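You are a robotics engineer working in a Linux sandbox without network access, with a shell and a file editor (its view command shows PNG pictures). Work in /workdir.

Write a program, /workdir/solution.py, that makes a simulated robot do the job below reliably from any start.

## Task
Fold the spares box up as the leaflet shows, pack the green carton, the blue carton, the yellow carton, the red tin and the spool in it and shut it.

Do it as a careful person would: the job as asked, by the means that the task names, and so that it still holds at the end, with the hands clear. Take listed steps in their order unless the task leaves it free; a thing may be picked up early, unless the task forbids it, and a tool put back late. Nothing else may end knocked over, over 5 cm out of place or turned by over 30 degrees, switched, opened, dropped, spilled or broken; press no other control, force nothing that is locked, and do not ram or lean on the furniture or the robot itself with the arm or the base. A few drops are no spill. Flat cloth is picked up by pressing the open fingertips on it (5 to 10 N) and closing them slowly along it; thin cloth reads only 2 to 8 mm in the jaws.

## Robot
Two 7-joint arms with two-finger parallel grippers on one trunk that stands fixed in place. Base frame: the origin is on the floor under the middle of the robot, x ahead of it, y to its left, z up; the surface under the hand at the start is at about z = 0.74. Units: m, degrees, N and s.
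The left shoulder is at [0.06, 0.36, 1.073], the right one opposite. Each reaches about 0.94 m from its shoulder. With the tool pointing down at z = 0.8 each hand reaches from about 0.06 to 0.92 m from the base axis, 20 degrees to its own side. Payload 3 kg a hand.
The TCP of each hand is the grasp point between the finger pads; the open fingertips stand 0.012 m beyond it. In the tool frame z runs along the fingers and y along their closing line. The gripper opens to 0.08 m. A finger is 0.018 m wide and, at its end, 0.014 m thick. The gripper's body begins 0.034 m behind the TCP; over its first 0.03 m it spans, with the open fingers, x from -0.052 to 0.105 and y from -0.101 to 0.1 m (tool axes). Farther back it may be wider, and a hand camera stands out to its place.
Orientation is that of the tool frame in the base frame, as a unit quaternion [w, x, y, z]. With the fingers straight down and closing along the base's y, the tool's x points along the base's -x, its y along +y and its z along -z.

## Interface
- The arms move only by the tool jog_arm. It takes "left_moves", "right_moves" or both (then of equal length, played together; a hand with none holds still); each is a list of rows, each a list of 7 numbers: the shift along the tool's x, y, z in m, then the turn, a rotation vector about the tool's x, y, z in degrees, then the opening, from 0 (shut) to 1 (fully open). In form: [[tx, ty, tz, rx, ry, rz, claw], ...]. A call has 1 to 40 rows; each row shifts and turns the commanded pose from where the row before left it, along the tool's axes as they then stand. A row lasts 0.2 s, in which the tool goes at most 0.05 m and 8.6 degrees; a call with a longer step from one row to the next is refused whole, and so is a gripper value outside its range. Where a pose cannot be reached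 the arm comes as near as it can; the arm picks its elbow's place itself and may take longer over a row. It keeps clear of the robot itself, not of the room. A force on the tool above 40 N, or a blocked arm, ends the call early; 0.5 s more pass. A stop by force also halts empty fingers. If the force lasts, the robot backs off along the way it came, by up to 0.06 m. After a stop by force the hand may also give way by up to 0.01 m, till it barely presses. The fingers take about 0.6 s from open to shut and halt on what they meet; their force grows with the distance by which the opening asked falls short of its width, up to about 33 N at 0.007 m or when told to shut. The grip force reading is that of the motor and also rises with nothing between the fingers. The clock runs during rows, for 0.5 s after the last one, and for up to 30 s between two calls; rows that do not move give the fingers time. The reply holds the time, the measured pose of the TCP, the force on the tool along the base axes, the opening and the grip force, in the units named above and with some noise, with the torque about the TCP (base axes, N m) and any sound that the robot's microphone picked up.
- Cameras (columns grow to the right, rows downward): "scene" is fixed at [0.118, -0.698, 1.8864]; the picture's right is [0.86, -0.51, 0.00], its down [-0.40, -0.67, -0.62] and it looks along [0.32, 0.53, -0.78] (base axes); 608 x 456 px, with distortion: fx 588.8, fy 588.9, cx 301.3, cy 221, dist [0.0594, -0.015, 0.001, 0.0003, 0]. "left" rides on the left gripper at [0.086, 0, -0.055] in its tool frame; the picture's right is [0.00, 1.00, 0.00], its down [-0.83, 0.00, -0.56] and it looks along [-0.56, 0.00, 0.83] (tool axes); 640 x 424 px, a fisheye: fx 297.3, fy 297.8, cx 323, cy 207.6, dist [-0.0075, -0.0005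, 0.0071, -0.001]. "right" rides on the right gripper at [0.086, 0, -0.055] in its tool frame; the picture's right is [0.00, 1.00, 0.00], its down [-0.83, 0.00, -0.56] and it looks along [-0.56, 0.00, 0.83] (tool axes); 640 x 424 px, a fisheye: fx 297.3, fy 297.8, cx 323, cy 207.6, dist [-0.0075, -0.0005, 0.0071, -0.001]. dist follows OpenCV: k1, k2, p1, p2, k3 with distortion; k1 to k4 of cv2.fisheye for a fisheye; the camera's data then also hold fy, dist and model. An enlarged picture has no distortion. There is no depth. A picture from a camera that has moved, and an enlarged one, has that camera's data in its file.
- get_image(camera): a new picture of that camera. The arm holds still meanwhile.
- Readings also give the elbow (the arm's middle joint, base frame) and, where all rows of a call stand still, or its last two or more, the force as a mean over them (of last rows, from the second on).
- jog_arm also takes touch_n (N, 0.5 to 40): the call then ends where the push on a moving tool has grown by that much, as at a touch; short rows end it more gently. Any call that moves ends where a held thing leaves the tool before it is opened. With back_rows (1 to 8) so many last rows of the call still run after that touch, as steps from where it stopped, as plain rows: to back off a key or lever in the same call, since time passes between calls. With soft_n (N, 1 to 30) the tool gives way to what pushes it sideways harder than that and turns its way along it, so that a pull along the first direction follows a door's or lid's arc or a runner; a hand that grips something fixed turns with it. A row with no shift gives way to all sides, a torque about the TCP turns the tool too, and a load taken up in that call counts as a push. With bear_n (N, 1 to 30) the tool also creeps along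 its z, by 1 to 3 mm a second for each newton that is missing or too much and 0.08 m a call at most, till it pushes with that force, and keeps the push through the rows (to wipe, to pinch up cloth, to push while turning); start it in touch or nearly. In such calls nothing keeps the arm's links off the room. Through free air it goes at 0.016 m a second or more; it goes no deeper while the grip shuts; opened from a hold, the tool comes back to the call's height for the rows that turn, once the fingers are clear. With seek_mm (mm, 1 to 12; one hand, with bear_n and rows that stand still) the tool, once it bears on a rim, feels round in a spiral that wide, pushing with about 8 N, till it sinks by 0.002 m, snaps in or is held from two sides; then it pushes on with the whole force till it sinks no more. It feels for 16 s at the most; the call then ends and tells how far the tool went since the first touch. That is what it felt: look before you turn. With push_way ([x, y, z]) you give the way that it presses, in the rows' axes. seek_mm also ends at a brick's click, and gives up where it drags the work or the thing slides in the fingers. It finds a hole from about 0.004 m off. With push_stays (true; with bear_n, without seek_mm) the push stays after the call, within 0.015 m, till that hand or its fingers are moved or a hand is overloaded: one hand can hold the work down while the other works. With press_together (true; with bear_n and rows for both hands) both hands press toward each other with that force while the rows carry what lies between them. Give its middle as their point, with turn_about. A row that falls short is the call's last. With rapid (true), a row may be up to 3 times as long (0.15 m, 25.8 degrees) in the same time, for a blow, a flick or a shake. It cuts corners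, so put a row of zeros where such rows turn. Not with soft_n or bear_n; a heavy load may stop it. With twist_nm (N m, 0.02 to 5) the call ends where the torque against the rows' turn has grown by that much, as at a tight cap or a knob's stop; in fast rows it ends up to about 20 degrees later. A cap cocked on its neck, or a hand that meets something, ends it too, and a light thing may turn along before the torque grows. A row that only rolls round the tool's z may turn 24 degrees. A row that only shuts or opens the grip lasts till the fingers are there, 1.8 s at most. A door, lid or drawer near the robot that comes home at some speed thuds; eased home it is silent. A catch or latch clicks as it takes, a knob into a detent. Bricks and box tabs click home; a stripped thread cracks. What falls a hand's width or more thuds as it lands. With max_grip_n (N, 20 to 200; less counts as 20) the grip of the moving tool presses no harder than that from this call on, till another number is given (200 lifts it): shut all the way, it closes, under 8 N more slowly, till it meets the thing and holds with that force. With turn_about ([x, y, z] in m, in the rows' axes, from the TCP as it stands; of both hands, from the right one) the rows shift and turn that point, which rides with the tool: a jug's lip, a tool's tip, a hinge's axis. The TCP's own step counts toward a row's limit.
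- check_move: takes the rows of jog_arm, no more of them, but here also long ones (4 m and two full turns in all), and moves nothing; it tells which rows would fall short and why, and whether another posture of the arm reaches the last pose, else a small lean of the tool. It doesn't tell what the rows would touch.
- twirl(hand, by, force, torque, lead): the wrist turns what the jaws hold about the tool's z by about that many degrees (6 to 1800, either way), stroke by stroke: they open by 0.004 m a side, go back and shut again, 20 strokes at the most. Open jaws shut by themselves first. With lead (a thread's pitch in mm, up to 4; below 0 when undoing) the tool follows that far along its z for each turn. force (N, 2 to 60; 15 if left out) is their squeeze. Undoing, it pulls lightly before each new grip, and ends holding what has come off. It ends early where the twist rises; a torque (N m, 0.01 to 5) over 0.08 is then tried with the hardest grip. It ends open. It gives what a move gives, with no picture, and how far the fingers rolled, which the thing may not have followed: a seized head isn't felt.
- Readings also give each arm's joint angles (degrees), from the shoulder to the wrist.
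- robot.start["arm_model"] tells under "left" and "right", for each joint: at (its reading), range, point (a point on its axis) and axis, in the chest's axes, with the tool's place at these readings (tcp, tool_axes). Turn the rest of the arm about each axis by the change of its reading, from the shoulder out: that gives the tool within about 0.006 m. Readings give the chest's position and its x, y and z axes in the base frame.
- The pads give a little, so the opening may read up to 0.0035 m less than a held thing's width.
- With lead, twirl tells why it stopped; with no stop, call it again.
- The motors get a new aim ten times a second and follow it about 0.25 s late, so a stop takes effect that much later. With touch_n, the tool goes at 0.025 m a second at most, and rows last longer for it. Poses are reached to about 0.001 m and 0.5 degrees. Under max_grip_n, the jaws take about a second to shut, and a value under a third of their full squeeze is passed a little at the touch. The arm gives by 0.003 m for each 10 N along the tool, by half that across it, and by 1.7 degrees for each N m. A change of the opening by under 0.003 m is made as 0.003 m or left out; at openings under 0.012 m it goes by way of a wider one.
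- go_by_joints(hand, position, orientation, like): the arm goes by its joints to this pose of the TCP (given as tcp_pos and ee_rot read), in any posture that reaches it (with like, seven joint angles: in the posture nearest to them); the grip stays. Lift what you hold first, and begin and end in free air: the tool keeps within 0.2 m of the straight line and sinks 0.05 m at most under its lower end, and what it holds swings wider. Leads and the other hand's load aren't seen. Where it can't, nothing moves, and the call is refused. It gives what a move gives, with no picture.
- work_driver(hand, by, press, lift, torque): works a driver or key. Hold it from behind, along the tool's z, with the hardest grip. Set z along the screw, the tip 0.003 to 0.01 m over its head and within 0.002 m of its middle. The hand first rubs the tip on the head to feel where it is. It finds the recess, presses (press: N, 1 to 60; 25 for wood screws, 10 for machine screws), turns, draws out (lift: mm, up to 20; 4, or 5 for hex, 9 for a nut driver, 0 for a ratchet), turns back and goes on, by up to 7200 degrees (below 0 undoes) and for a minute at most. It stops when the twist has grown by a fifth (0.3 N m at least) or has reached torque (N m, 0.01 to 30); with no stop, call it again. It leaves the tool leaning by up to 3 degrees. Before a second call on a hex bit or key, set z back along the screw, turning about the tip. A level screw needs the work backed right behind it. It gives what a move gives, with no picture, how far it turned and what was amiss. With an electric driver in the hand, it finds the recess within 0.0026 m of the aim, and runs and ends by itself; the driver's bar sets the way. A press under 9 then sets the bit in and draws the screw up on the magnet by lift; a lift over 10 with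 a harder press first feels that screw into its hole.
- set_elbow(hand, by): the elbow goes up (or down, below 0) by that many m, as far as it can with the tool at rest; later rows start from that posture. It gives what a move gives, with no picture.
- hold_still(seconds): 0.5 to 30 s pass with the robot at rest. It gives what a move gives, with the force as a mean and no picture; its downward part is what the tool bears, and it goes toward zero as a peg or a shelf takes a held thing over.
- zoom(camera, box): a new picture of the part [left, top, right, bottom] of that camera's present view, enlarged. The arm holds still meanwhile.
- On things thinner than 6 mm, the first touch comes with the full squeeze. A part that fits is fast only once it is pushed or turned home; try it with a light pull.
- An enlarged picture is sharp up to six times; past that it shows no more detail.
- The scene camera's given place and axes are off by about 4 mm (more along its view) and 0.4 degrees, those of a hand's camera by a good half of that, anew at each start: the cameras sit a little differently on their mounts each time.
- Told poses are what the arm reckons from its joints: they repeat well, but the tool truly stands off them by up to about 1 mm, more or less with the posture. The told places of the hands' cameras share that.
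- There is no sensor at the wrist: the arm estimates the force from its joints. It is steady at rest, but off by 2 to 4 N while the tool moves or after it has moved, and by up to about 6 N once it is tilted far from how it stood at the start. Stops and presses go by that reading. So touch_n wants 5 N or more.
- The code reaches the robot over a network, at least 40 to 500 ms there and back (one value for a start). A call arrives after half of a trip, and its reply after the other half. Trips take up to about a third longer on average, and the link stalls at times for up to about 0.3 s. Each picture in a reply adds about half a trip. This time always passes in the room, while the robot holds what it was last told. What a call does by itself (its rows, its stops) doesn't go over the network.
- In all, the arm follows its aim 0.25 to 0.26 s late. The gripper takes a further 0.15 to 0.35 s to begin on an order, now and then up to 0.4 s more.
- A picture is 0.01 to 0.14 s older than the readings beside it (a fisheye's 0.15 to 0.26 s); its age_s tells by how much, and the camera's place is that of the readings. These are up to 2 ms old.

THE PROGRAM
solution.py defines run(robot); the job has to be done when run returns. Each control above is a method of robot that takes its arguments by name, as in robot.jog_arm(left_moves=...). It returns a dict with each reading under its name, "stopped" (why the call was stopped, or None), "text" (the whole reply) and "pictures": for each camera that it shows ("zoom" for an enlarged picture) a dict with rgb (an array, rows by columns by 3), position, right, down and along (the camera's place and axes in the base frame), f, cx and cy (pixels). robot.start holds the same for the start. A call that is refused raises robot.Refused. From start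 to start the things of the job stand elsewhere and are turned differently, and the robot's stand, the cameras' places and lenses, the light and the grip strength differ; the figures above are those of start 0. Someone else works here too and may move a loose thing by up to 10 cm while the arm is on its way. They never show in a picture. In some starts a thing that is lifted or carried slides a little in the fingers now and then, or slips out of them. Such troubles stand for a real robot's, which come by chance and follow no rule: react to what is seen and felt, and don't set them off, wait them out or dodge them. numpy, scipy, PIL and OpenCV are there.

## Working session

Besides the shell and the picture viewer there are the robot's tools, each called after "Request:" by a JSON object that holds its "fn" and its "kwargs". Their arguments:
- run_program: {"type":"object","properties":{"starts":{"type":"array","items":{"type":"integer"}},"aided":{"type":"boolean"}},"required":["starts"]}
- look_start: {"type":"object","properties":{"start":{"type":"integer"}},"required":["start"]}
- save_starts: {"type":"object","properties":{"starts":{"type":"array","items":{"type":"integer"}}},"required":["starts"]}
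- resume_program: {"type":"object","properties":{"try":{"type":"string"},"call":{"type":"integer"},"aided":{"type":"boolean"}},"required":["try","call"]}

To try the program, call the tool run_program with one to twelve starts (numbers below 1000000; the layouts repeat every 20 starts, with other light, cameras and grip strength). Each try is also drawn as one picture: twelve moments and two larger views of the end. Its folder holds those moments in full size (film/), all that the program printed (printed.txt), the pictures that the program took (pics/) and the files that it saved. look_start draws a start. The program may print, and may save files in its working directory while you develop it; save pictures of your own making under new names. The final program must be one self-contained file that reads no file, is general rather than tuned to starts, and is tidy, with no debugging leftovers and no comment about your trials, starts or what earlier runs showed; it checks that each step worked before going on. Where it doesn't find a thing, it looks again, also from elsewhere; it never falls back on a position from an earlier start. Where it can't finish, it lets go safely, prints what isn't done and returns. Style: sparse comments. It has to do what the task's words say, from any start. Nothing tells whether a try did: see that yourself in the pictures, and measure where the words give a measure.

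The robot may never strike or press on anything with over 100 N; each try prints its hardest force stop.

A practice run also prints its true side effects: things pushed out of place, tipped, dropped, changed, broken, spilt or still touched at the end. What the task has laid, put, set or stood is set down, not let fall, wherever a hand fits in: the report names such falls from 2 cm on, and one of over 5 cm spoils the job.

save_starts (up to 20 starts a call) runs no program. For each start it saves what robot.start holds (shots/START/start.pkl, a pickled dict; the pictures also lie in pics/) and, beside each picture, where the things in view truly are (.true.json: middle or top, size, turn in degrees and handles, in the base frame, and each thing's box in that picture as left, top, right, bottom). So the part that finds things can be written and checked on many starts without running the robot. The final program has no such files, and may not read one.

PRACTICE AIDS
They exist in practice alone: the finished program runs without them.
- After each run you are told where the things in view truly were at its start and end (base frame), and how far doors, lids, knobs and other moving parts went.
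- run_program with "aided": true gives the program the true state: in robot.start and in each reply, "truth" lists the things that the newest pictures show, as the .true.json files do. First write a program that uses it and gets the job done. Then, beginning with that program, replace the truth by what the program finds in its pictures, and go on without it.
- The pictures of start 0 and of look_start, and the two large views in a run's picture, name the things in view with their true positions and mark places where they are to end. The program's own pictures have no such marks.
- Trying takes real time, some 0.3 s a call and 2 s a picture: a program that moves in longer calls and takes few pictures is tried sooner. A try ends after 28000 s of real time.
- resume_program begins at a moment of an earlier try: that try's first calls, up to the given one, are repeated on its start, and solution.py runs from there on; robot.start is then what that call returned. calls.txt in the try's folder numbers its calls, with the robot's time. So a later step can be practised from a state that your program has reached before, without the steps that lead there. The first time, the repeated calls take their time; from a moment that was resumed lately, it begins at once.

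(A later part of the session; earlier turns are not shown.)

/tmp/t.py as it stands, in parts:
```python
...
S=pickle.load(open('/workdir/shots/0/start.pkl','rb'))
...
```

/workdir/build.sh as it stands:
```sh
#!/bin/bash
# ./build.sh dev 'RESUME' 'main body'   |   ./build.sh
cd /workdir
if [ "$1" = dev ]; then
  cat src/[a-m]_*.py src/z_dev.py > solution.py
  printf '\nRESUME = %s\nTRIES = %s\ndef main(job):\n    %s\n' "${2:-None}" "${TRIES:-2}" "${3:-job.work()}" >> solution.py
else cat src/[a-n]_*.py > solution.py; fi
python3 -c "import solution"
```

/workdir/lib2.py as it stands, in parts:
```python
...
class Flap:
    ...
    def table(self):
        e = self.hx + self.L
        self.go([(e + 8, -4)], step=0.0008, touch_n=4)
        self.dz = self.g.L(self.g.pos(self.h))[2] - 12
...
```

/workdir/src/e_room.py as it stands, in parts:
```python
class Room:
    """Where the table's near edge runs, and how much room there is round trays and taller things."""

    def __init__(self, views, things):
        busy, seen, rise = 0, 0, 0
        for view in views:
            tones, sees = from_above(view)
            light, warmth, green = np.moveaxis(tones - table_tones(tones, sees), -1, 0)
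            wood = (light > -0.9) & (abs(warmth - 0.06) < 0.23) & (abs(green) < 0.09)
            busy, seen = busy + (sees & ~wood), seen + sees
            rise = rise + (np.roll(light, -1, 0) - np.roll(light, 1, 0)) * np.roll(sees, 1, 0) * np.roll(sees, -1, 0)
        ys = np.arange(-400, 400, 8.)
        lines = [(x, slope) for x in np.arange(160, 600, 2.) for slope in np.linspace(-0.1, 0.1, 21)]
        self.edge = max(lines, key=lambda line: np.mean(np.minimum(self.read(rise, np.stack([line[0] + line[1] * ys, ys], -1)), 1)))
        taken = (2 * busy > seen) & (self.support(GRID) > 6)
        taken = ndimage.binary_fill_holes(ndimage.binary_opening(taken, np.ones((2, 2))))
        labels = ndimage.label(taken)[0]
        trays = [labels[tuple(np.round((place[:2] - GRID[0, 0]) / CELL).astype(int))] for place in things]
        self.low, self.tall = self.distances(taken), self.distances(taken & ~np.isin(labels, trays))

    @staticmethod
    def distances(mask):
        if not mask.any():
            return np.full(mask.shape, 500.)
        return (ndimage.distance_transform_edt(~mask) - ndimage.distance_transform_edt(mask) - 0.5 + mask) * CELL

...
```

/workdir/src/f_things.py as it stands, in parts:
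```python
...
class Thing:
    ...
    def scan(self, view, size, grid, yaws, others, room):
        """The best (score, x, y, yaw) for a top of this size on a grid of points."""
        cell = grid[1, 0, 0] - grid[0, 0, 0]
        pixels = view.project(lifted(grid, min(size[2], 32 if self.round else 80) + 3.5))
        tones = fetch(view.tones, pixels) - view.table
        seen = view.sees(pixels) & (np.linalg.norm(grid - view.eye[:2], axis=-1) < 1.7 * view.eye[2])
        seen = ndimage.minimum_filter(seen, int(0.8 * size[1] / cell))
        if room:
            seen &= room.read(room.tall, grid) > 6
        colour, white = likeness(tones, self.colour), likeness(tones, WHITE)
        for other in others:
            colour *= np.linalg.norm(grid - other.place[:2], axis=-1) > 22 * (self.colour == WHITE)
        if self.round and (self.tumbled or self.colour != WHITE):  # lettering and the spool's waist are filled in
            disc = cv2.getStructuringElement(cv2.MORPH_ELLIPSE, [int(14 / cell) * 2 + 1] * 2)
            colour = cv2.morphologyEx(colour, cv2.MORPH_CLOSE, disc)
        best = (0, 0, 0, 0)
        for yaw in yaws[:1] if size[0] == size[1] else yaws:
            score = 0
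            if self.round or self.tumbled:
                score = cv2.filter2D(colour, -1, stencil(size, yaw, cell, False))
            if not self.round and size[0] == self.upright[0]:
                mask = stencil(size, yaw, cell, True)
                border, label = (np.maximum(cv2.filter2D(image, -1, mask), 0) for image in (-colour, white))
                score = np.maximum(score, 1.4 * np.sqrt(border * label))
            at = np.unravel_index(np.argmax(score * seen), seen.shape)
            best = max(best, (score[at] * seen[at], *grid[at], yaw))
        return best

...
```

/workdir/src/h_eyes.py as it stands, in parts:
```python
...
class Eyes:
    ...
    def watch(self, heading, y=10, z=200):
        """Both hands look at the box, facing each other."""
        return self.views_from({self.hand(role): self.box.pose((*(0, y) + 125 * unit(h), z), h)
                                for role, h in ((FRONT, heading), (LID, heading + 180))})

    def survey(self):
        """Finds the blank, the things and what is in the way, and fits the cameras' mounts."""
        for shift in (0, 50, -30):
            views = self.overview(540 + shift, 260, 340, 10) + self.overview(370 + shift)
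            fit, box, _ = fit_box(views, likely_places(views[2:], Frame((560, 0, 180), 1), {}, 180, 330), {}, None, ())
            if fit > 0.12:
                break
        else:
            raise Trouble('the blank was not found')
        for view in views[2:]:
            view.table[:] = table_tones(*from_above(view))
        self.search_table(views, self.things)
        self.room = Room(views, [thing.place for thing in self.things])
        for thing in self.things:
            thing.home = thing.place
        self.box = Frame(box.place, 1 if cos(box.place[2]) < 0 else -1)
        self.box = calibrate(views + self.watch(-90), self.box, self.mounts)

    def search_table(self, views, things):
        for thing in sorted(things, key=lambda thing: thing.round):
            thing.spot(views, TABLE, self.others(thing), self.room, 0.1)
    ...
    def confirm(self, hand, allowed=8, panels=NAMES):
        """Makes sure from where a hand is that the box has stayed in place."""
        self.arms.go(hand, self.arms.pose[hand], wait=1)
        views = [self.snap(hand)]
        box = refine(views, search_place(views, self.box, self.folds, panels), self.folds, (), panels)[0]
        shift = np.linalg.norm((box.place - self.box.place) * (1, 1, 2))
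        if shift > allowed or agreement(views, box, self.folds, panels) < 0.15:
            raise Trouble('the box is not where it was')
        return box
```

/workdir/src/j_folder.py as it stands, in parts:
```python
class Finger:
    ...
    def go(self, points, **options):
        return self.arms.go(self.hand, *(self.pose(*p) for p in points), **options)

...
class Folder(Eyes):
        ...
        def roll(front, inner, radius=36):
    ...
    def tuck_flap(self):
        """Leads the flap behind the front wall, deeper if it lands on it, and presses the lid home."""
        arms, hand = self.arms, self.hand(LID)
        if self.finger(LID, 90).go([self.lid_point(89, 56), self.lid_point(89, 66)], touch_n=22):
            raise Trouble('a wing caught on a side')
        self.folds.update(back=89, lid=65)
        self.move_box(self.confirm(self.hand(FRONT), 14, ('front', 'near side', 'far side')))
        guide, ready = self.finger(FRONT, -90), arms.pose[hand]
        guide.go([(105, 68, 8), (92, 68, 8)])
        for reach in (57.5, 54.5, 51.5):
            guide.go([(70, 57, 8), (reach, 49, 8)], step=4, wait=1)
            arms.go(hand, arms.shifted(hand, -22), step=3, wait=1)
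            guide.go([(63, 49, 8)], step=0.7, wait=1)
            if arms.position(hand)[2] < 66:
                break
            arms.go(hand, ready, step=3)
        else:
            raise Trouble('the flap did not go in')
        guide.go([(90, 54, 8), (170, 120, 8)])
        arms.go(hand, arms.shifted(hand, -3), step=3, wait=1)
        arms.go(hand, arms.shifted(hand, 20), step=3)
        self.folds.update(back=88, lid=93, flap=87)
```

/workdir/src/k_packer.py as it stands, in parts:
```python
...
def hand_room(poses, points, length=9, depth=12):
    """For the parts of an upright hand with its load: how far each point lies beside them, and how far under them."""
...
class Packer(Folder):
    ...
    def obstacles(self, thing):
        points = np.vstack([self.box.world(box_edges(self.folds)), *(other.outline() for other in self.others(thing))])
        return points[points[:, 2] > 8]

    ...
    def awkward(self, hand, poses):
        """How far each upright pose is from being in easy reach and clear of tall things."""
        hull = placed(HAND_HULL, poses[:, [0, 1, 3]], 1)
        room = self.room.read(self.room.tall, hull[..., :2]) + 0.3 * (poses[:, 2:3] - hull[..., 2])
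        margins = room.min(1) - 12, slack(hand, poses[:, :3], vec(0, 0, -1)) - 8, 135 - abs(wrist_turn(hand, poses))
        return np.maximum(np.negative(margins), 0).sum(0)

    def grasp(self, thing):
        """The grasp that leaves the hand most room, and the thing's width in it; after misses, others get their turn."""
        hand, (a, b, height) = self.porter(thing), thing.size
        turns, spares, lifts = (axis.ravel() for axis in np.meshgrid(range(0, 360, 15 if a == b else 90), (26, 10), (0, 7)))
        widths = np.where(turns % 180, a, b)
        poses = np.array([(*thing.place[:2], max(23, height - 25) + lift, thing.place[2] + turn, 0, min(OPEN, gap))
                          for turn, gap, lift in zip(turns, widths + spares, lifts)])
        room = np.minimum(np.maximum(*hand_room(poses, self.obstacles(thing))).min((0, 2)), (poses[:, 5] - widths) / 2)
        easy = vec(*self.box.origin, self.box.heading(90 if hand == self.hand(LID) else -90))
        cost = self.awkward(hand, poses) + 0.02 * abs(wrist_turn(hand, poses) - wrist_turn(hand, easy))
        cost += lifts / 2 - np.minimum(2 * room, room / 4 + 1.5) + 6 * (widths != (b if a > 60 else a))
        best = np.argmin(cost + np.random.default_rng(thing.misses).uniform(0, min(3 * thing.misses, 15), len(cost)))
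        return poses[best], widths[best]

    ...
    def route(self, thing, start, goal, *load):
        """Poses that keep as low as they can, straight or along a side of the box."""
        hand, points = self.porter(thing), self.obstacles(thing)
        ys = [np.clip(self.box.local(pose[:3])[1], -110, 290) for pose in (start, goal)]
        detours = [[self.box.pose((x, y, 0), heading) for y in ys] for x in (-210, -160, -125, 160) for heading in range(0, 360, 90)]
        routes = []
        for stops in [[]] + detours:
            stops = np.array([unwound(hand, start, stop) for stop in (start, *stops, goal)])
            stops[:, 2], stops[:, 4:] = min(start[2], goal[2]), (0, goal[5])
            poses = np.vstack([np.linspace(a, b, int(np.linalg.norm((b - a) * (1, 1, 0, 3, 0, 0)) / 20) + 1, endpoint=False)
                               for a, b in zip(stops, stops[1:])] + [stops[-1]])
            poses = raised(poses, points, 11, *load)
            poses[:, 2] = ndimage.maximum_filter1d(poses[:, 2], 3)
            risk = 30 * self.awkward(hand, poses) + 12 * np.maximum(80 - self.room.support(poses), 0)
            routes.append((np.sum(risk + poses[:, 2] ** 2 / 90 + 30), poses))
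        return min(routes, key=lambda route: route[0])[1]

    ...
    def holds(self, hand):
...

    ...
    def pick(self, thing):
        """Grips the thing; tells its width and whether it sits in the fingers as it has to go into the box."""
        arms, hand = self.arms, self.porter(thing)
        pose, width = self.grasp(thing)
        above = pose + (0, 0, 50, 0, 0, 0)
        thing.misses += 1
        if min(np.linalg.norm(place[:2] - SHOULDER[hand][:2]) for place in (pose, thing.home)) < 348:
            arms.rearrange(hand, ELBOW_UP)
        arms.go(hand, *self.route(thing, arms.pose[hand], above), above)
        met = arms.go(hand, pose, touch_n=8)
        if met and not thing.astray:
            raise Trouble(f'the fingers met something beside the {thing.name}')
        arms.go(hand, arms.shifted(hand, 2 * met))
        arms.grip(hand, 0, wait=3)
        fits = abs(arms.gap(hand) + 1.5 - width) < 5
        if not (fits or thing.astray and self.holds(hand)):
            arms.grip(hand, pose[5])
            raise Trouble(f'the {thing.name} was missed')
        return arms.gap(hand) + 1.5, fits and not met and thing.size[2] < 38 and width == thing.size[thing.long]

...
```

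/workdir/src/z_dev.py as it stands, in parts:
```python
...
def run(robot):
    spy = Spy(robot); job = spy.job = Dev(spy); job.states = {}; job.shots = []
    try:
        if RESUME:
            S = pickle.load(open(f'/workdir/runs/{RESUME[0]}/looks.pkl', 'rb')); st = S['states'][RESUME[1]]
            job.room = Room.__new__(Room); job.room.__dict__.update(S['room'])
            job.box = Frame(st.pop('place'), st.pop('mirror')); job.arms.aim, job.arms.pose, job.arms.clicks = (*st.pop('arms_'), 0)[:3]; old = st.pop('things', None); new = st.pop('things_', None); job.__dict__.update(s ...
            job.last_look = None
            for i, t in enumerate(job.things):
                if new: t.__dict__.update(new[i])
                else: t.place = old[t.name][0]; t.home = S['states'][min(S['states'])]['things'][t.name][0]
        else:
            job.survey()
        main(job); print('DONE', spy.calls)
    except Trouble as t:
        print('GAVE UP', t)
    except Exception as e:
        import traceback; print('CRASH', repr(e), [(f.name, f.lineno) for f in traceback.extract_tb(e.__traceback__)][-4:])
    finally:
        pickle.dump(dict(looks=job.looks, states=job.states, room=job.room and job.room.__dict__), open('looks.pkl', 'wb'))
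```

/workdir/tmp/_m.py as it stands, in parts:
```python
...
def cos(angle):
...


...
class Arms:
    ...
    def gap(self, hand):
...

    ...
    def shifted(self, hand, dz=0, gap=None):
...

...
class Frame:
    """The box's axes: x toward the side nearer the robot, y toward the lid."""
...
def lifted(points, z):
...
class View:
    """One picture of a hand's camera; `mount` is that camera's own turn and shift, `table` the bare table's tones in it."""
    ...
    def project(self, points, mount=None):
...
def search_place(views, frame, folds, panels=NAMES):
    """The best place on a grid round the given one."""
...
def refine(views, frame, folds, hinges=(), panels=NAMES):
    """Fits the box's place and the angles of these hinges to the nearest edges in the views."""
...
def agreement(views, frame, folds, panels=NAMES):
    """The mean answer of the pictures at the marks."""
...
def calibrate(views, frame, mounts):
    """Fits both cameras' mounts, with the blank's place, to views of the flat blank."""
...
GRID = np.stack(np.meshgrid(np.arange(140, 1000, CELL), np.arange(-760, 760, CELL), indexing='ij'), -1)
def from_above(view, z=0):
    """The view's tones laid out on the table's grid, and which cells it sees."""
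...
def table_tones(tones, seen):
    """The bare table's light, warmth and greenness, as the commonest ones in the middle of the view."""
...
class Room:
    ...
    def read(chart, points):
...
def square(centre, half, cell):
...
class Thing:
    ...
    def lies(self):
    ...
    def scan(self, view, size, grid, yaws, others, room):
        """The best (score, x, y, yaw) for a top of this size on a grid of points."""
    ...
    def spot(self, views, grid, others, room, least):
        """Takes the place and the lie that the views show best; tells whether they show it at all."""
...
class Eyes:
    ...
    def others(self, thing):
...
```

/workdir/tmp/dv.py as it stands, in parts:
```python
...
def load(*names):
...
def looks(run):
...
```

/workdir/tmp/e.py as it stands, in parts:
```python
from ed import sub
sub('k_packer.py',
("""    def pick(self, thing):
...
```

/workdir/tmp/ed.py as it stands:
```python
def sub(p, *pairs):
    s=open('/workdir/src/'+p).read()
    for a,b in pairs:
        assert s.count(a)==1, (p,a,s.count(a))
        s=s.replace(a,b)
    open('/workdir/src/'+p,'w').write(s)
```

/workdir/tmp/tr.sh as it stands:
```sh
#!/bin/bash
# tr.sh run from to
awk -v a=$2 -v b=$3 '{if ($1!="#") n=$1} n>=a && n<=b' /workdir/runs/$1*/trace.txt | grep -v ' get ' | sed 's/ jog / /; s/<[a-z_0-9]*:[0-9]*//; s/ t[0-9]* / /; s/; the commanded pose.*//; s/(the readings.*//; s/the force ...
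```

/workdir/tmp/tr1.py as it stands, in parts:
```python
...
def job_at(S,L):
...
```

```bash
cd /workdir/tmp && export OPENBLAS_NUM_THREADS=1 && python3 - <<'EOF'
from ed import sub
sub('e_room.py',("""            tones, sees = from_above(view)
            light, warmth, green""","""            tones, sees = from_above(view)
            rise = rise + np.gradient(tones[..., 0], axis=0) * np.roll(sees, 1, 0) * np.roll(sees, -1, 0) * 2
            tones, sees = from_above(view, 8)
            light, warmth, green"""),
("""            rise = rise + (np.roll(light, -1, 0) - np.roll(light, 1, 0)) * np.roll(sees, 1, 0) * np.roll(sees, -1, 0)
""",""),
("""self.distances(taken & ~np.isin(labels, trays))
""","""self.distances(taken & ~np.isin(labels, trays))
        self.rims = lifted(GRID[abs(self.low + 3) < 8], 15)
"""),
("Where the table's near edge runs, and how much room there is round trays and taller things.","Where the table's near edge and the trays' rims run, and how much room there is round trays and taller things."))
sub('h_eyes.py',("""        for view in views[2:]:
            view.table[:] = table_tones(*from_above(view))
""","""        self.box = Frame(box.place, 1 if cos(box.place[2]) < 0 else -1)
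        self.box = calibrate(views + self.watch(-90), self.box, self.mounts)
        for view in views[2:]:
            view.table[:] = table_tones(*from_above(view))
"""),("""            thing.home = thing.place
        self.box = Frame(box.place, 1 if cos(box.place[2]) < 0 else -1)
        self.box = calibrate(views + self.watch(-90), self.box, self.mounts)
""","""            thing.home = thing.place
"""),
("Finds the blank, the things and what is in the way, and fits the cameras' mounts.","Finds the blank, fits the cameras' mounts to it, and finds the things and what is in the way."),
("""        box = refine(views, search_place(views, self.box, self.folds, panels), self.folds, (), panels)[0]
""","""        guesses = self.box, search_place(views, self.box, self.folds, panels)
        box = max((refine(views, guess, self.folds, (), panels)[0] for guess in guesses),
                  key=lambda box: agreement(views, box, self.folds, panels))
"""))
sub('j_folder.py',("arms.go(hand, arms.shifted(hand, -22), step=3, wait=1)","arms.go(hand, arms.shifted(hand, -22), step=3, wait=1, touch_n=28)"))
sub('k_packer.py',("""        room = np.minimum(np.maximum(*hand_room(poses, self.obstacles(thing))).min((0, 2)), (poses[:, 5] - widths) / 2)
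""","""        points = np.vstack([self.obstacles(thing), self.room.rims])
        room = np.minimum(np.maximum(*hand_room(poses, points)).min((0, 2)), (poses[:, 5] - widths) / 2)
"""),
("risk = 30 * self.awkward(hand, poses) + 12","risk = 8 * (self.awkward(hand, poses) + 2) ** 2 + 12"),
("poses[:, 2] ** 2 / 90 + 30)","poses[:, 2] ** 2 / 90)"),
("""        if not (fits or thing.astray and self.holds(hand)):
""","""        with_rim = 1 < min((arms.gap(hand) - side for side in thing.upright), key=abs) < 4 and thing.misses < 4
        if with_rim or not (fits or thing.astray and self.holds(hand)):
"""))
sub('z_dev.py',("job.room.__dict__.update(S['room'])","job.room.__dict__.update(S['room']); job.room.rims = lifted(GRID[abs(job.room.low + 3) < 8], 15)"))
EOF
cp rooms.pkl rooms_old.pkl; python3 rooms.py; python3 -c "
import pickle; o=pickle.load(open('rooms_old.pkl','rb')); print([round(o[k][0]['edge'][0]) for k in sorted(o)])"; python3 tr1.py; time python3 plan.py
```

```text
[1, 2, 4, 6, 9, 10, 13, 14, 16, 17, 19] [476, 272, 322, 372, 422, 324, 276, 376, 276, 376, 324]
[476, 272, 322, 372, 422, 324, 276, 376, 276, 376, 324]
80 | blu a0 r144 z76 | yel a0 r84 z76 | red a0 r25 z128 | red a2 r10 z76 | spo a0 r25 z128 | gre a0 r101 z76
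82 | blu a0 r179 z76 | yel a0 r110 z76 | red a5 r7 z131 | spo a6 r6 z130 | gre a36 r28 z76
84 | blu a2 r10 z162 | yel a3 r9 z158 | red a0 r85 z76 | spo a0 r81 z76 | gre a0 r89 z158
96 | blu a0 r162 z76 | yel a0 r111 z76 | red a1 r36 z162 | spo a2 r35 z158 | gre a0 r103 z76
101 | blu a0 r185 z76 | yel a0 r127 z76 | red a0 r161 z183 | red a0 r162 z183 | spo a0 r116 z183 | gre a0 r123 z76
103 | blu a0 r111 z76 | yel a0 r107 z76 | yel a0 r107 z76 | red a0 r130 z183 | spo a0 r93 z183 | gre a0 r49 z76
105 | blu a0 r152 z76 | yel a0 r95 z76 | red a1 r39 z130 | spo a2 r38 z129 | gre a0 r126 z76
106 | blu a0 r175 z76 | blu a0 r169 z76 | yel a0 r149 z76 | red a0 r35 z131 | spo a0 r79 z118 | spo a0 r112 z98 | gre a0 r97 z76
107 | blu a0 r144 z76 | yel a0 r90 z76 | red a0 r178 z184 | spo a0 r131 z156 | gre a0 r148 z76
108 | blu a0 r168 z76 | yel a0 r111 z76 | red a0 r31 z161 | spo a0 r76 z157 | gre a0 r103 z76
1: 690,-70,-178 si>633,-10,-223 ne>563,-20,-193 wi>724,26,-220 li>675,2,-214 
2: 486,154,174 si>499,144,149 !si16 ne>569,134,182 fa>394,166,170 wi>478,184,164 li>478,174,158 
4: 500,117,24 ne>577,86,4 fa>472,69,-5 wi>584,-4,31 
6: 597,-31,148 fa>515,-20,155 wi>613,19,146 
9: 661,50,179 si>586,47,155 fa>530,44,158 wi>649,69,149 
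10: 493,60,-176 si>502,29,-199 wi>565,82,-211 
13: 438,39,173 ne>538,36,170 fa>447,40,182 wi>538,79,155 
14: 552,31,-176 si>519,7,-217 ne>554,32,-199 fa>484,64,-199 wi>603,117,-211 
16: 488,143,-173 si>503,112,-211 ne>566,137,-193 fa>468,148,-184 wi>510,201,-199 
17: 598,43,-152 si>561,54,-199 wi>610,65,-211 
19: 566,-16,155 fa>502,16,164 wi>572,62,149 
real	0m17.592s
user	0m30.971s
sys	0m2.216s
```

```bash
cd /workdir; TRIES=3 ./build.sh dev '("096_start106",640)' 'job.fill()'
```

```text
(no output)
```

Request:
{"fn": "resume_program", "kwargs": {"try": "096_start106", "call": 640, "aided": true}}

```text
start 106: the program ran to its end; ended at 1358 s after 117 calls; force stops 1, the hardest at 40 N; side effects: none; picture: runs/097_start106/film.png
truly, at the start (base frame, m): spares box middle [0.597, -0.031, 0.741], turned 148.0 degrees; green carton middle [0.631, 0.254, 0.757], turned -99.0 degrees; spares box inside top [0.596, -0.033, 0.743], turned 148.0 degrees; blue carton middle [0.553, 0.267, 0.757], turned -99.0 degrees; yellow carton middle [0.479, 0.279, 0.756], turned -99.0 degrees; red tin middle [0.619, -0.475, 0.755], turned 101.0 degrees; spool middle [0.717, -0.455, 0.756], turned 101.0 degrees; spares box right front ear middle [0.551, 0.107, 0.741], turned to -0.0 degrees (shut 90.0, open 0.0); spares box lid flap middle [0.461, -0.249, 0.741], turned to 0.0 degrees (shut 90.0, open 0.0); grey spares tray middle [0.557, 0.266, 0.747], turned -99.0 degrees; spares box lid middle [0.504, -0.181, 0.741], turned to -0.0 degrees (shut 90.0, open 0.0); spares box left lid wing middle [0.59, -0.238, 0.741], turned to 0.0 degrees (shut 90.0, open 0.0); spares box inner wall middle [0.672, 0.088, 0.741], turned to -0.0 degrees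 (shut 90.0, open 0.0); spares box wall top middle [0.659, 0.067, 0.741], turned to -0.0 degrees (shut 90.0, open 0.0); spares box front wall middle [0.645, 0.046, 0.741], turned to -0.0 degrees (shut 90.0, open 0.0); spares box right side middle [0.501, 0.029, 0.741], turned to 0.0 degrees (shut 90.0, open 0.0)
truly, at the end (base frame, m): spares box middle [0.613, 0.02, 0.741], turned 146.0 degrees; green carton middle [0.613, 0.013, 0.756], turned -123.0 degrees; spares box inside top [0.612, 0.018, 0.743], turned 146.0 degrees; blue carton middle [0.561, 0.012, 0.756], turned 146.0 degrees; yellow carton middle [0.625, -0.038, 0.755], turned -36.0 degrees; red tin middle [0.596, 0.067, 0.754], turned 152.0 degrees; spool middle [0.663, 0.021, 0.755], turned 162.0 degrees; spares box wall top middle [0.65, 0.074, 0.785], turned to 86.9 degrees (shut 90.0, open 0.0); spares box front wall middle [0.651, 0.077, 0.763], turned to 89.3 degrees (shut 90.0, open 0.0); spares box inner wall middle [0.647, 0.071, 0.764], turned to 92.1 degrees (shut 90.0, open 0.0); spares box right side middle [0.536, 0.071, 0.763], turned to 88.9 degrees (shut 90.0, open 0.0); spares box left side middle [0.689, -0.032, 0.763], turned to 88.9 degrees (shut 90.0, open 0.0); spares box right back ear middle [0.518, 0.001, 0.763], turned to 84.4 degrees (shut 90.0, open 0.0); spares box left back ear middle [0.63, -0.075, 0.763], turned to 83.9 degrees (shut 90.0, open 0.0); spares box back wall middle [0.564, -0.053, 0.753], turned to 33.0 degrees (shut 90.0, open 0.0); grey spares tray middle [0.557, 0.266, 0.747], turned -99.0 degrees
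truly, parts that move: spares box right front ear turns from 90 (shut) to 0 (open) degrees: -0 at the start, -30.9 to 157.8 on the way, 89.5 at the end; spares box lid flap turns from 90 (shut) to 0 (open) degrees: 0 at the start, 0 to 106.6 on the way, 52.7 at the end; spares box lid turns from 90 (shut) to 0 (open) degrees: -0 at the start, -0.1 to 35.3 on the way, 14.9 at the end; spares box left lid wing turns from 90 (shut) to 0 (open) degrees: 0 at the start, 0 to 165.6 on the way, 89.2 at the end; spares box inner wall turns from 90 (shut) to 0 (open) degrees: -0 at the start, -0 to 108.7 on the way, 92.1 at the end; spares box wall top turns from 90 (shut) to 0 (open) degrees: -0 at the start, -0.3 to 98 on the way, 86.9 at the end; spares box front wall turns from 90 (shut) to 0 (open) degrees: -0 at the start, -0.1 to 90.9 on the way, 89.3 at the end; spares box right side turns from 90 (shut) to 0 (open) degrees: 0 at the start, 0 to 147.4 on the way, 88.9 at the end
685 find spool 7 (42, 42, 24) local [-325.  298.    0.] err [1.  0.9] 59 z16 tilt0
DONE 757
```

```bash
cd /workdir; ls runs/097_start106/pics | head -20; tmp/tr.sh 097_start106 640 700 150 | grep -v "spread\|park\|watch\|overview"; python3 - <<'EOF'
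import glob,cv2,numpy as np
fs=sorted(glob.glob('/workdir/runs/097_start106/pics/*right.png'))[:8]
print([f[-14:] for f in fs])
ims=[cv2.resize(cv2.imread(f),(480,318)) for f in fs][:6]
cv2.imwrite('/workdir/tmp/x.png',np.vstack([np.hstack(ims[:3]),np.hstack(ims[3:6])]))
EOF
```

```text
700_right.json
700_right.png
703_left.json
703_left.png
704_right.json
704_right.png
712_right.json
712_right.png
718_right.json
718_right.png
726_left.json
726_left.png
727_right.json
727_right.png
733_left.json
733_left.png
734_right.json
734_right.png
746_right.json
746_right.png
   # look 2 fit 0.54 nbe=89 fbe=86 err [-1.   0.2  0. ] []
649 find:1451 r[-119.2,206.2,250.8] e[0.5,0.5,-1.2] F[-1,1,1] g80 | box[-1,-0,-0]
650 find:1451 r[-238.7,215.9,252.1] e[0.7,-0.2,0.1] F[3,3,0] g80 | box[-1,-0,-0]
651 find:1451 r[-238.7,215.9,109.4] e[0.7,-0.3,-0.6] F[1,3,-2] g80 | box[-1,-0,-0]
655 find:1451 r[-247.9,131.1,188.3] e[0.9,0.3,-0.8] F[1,1,-1] g80 | box[-1,-0,-0]
656 find:1451 r[-257.6,45.9,188.6] e[0.7,0.3,-0.5] F[0,5,-2] g80 | box[-1,-0,-0]
657 find:1451 r[-257.8,45.2,109.3] e[0.5,-0.3,-0.7] F[1,2,-1] g80 | box[-1,-0,-0]
679 find:1451 r[-29.8,293.8,380.2] e[0.3,0.3,0.2] F[2,1,-1] g80 | box[-1,-0,-0]
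680 find:1451 r[-142.5,277.6,380.9] e[1.0,0.0,0.9] F[1,0,0] g80 | box[-1,-0,-0]
682 find:1451 r[-256.9,262.0,380.4] e[-0.1,0.4,0.4] F[3,0,-1] g80 | box[-1,-0,-0]
683 find:1451 r[-330.0,271.0,379.8] e[-0.7,0.3,-0.2] F[1,1,0] g80 | box[-1,-0,-0]
684 find:1451 r[-370.2,245.3,109.7] e[-0.1,-0.3,-0.3] F[1,1,-2] g80 | box[-1,-0,-0]
   # find spool 7 (42, 42, 24) local [-325.  298.    0.] err [1.  0.9] 59 z16 tilt0
686 pick:1493 r[-324.7,297.5,79.6] e[0.1,-0.1,-0.4] F[0,0,-3] g52 | box[-1,-0,-0]
687 pick:1494 r[-324.5,297.5,29.0] e[0.3,-0.1,-1.0] F[1,1,-1] g52 | box[-1,-0,-0]
688 pick:1497 r[-324.5,297.5,29.4] e[0.3,-0.1,-0.6] F[1,1,-1] g52 | box[-1,-0,-0]
689 pick:1498 r[-324.4,297.4,29.4] e[0.4,-0.2,-0.6] F[1,1,-1] g41 | box[-1,-0,-0]
   # route -325,298,51,40 -276,241,51,49 -226,184,51,57 -177,127,71,66 -128,70,121,75 -79,14,92,83
690 carry:1510 r[-324.7,297.1,50.2] e[0.1,-0.5,-0.8] F[0,2,-3] g41 | box[-1,-0,-0]
691 carry:1511 r[-42.0,-29.3,81.9] e[0.0,-0.3,-0.7] F[1,2,-1] g41 | box[-1,-0,-0]
692 confirm:991 r[-42.1,-29.1,82.0] e[-0.1,-0.1,-0.6] F[0,2,-1] g41 | box[-1,-0,-0]
   # confirm 0.45 [0.7 0.2 0. ]
694 set_down:1517 r[-41.6,-29.4,28.1] e[0.4,-0.4,7.6] F[0,2,-1] g41 | box[-0,-0,-0] STOP stopped in row 3 (right hand): changed by as much as was aske
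695 set_down:1523 r[-41.5,-29.3,28.1] e[0.1,0.1,0.0] F[0,2,-1] g46 | box[-0,-0,-0]
696 set_down:1524 r[-41.6,-29.0,77.7] e[-0.0,0.4,-0.4] F[3,4,-2] g46 | box[-0,-0,-0]
['/700_right.png', '/704_right.png', '/712_right.png', '/718_right.png', '/727_right.png', '/734_right.png', '/746_right.png', '/754_right.png']
```

View /workdir/tmp/x.png

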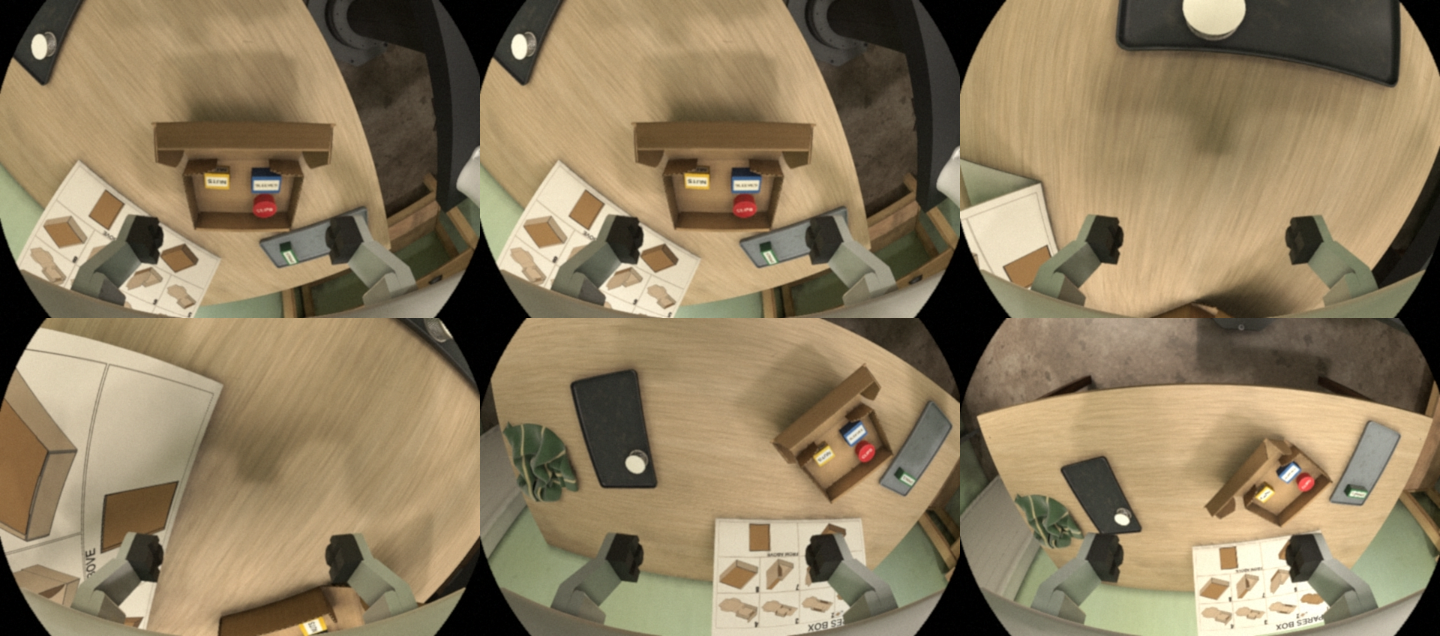

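```bash
cd /workdir/tmp && export OPENBLAS_NUM_THREADS=1 && cat > ts1.py <<'EOF'
from tr1 import *
import json, cv2
S=pickle.load(open('/workdir/runs/097_start106/looks.pkl','rb')); L=S['looks'][0]; j=job_at(S,L); t=j.things[3]
for n in (712,718):
    p=json.load(open(f'/workdir/runs/097_start106/pics/{n}_right.json')); p['rgb']=cv2.imread(f'/workdir/runs/097_start106/pics/{n}_right.png')[...,::-1]
    if 'f' not in p: print(p.keys()); p['f']=p['fx']
    v=View('right',p,L['mounts']['right'],L['table']['right'],80)
    for size in t.lies():
        s=t.scan(v,size,square(t.place,130,2),np.arange(0,180,12),j.others(t),j.room); print(n,size,np.round(s,2),j.room.read(j.room.tall,np.array([s[1:3]])),v.project(np.array([*s[1:3],27.])).round())
    t.spot([v],square(t.place,130,2),j.others(t),j.room,0.3)
print(L['T']['spares box leaflet'])
EOF
python3 ts1.py
```

```text
712 (42, 42, 24) [ 2.400e-01  7.116e+02 -3.935e+02  0.000e+00] [207.16716] [335.  35.]
712 (42, 24, 42) [ 4.800e-01  8.376e+02 -2.295e+02  9.600e+01] [24.203842] [104. 252.]
718 (42, 42, 24) [ 1.800e-01  8.952e+02 -1.257e+02  0.000e+00] [8.25] [158. 202.]
718 (42, 24, 42) [ 2.300e-01  8.872e+02 -1.277e+02  3.600e+01] [6.2419577] [170. 205.]Traceback (most recent call last):
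  File "/workdir/tmp/ts1.py", line 11, in <module>
    print(L['T']['spares box leaflet'])
          ~~~~~~^^^^^^^^^^^^^^^^^^^^^^
KeyError: 'spares box leaflet'
```

```bash
cd /workdir/tmp && export OPENBLAS_NUM_THREADS=1 && python3 - <<'EOF'
from ed import sub
sub('f_things.py',("""        cell = grid[1, 0, 0] - grid[0, 0, 0]
        pixels = view.project(lifted(grid, min(size[2], 32 if self.round else 80) + 3.5))
""","""        cell, height = grid[1, 0, 0] - grid[0, 0, 0], min(size[2], 32 if self.round else 80) + 3.5
        pixels = view.project(lifted(grid, height))
"""),("""            seen &= room.read(room.tall, grid) > 6
""","""            behind = grid + (grid - view.eye[:2]) * height / (view.eye[2] - height)
            seen &= np.minimum(room.read(room.tall, grid), room.read(room.tall, behind)) > 6
"""))
EOF
python3 ts1.py 2>&1 | head -4; cd ..; TRIES=3 ./build.sh dev
```

```text
712 (42, 42, 24) [ 2.400e-01  7.116e+02 -3.935e+02  0.000e+00] [207.16716] [335.  35.]
712 (42, 24, 42) [ 4.300e-01  7.136e+02 -3.995e+02  0.000e+00] [200.86357] [335.  23.]
718 (42, 42, 24) [ 4.000e-02  5.836e+02 -2.963e+02  0.000e+00] [285.7919] [622. 213.]
718 (42, 24, 42) [ 5.000e-02  6.956e+02 -3.123e+02  8.400e+01] [188.48422] [576. 115.]
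```

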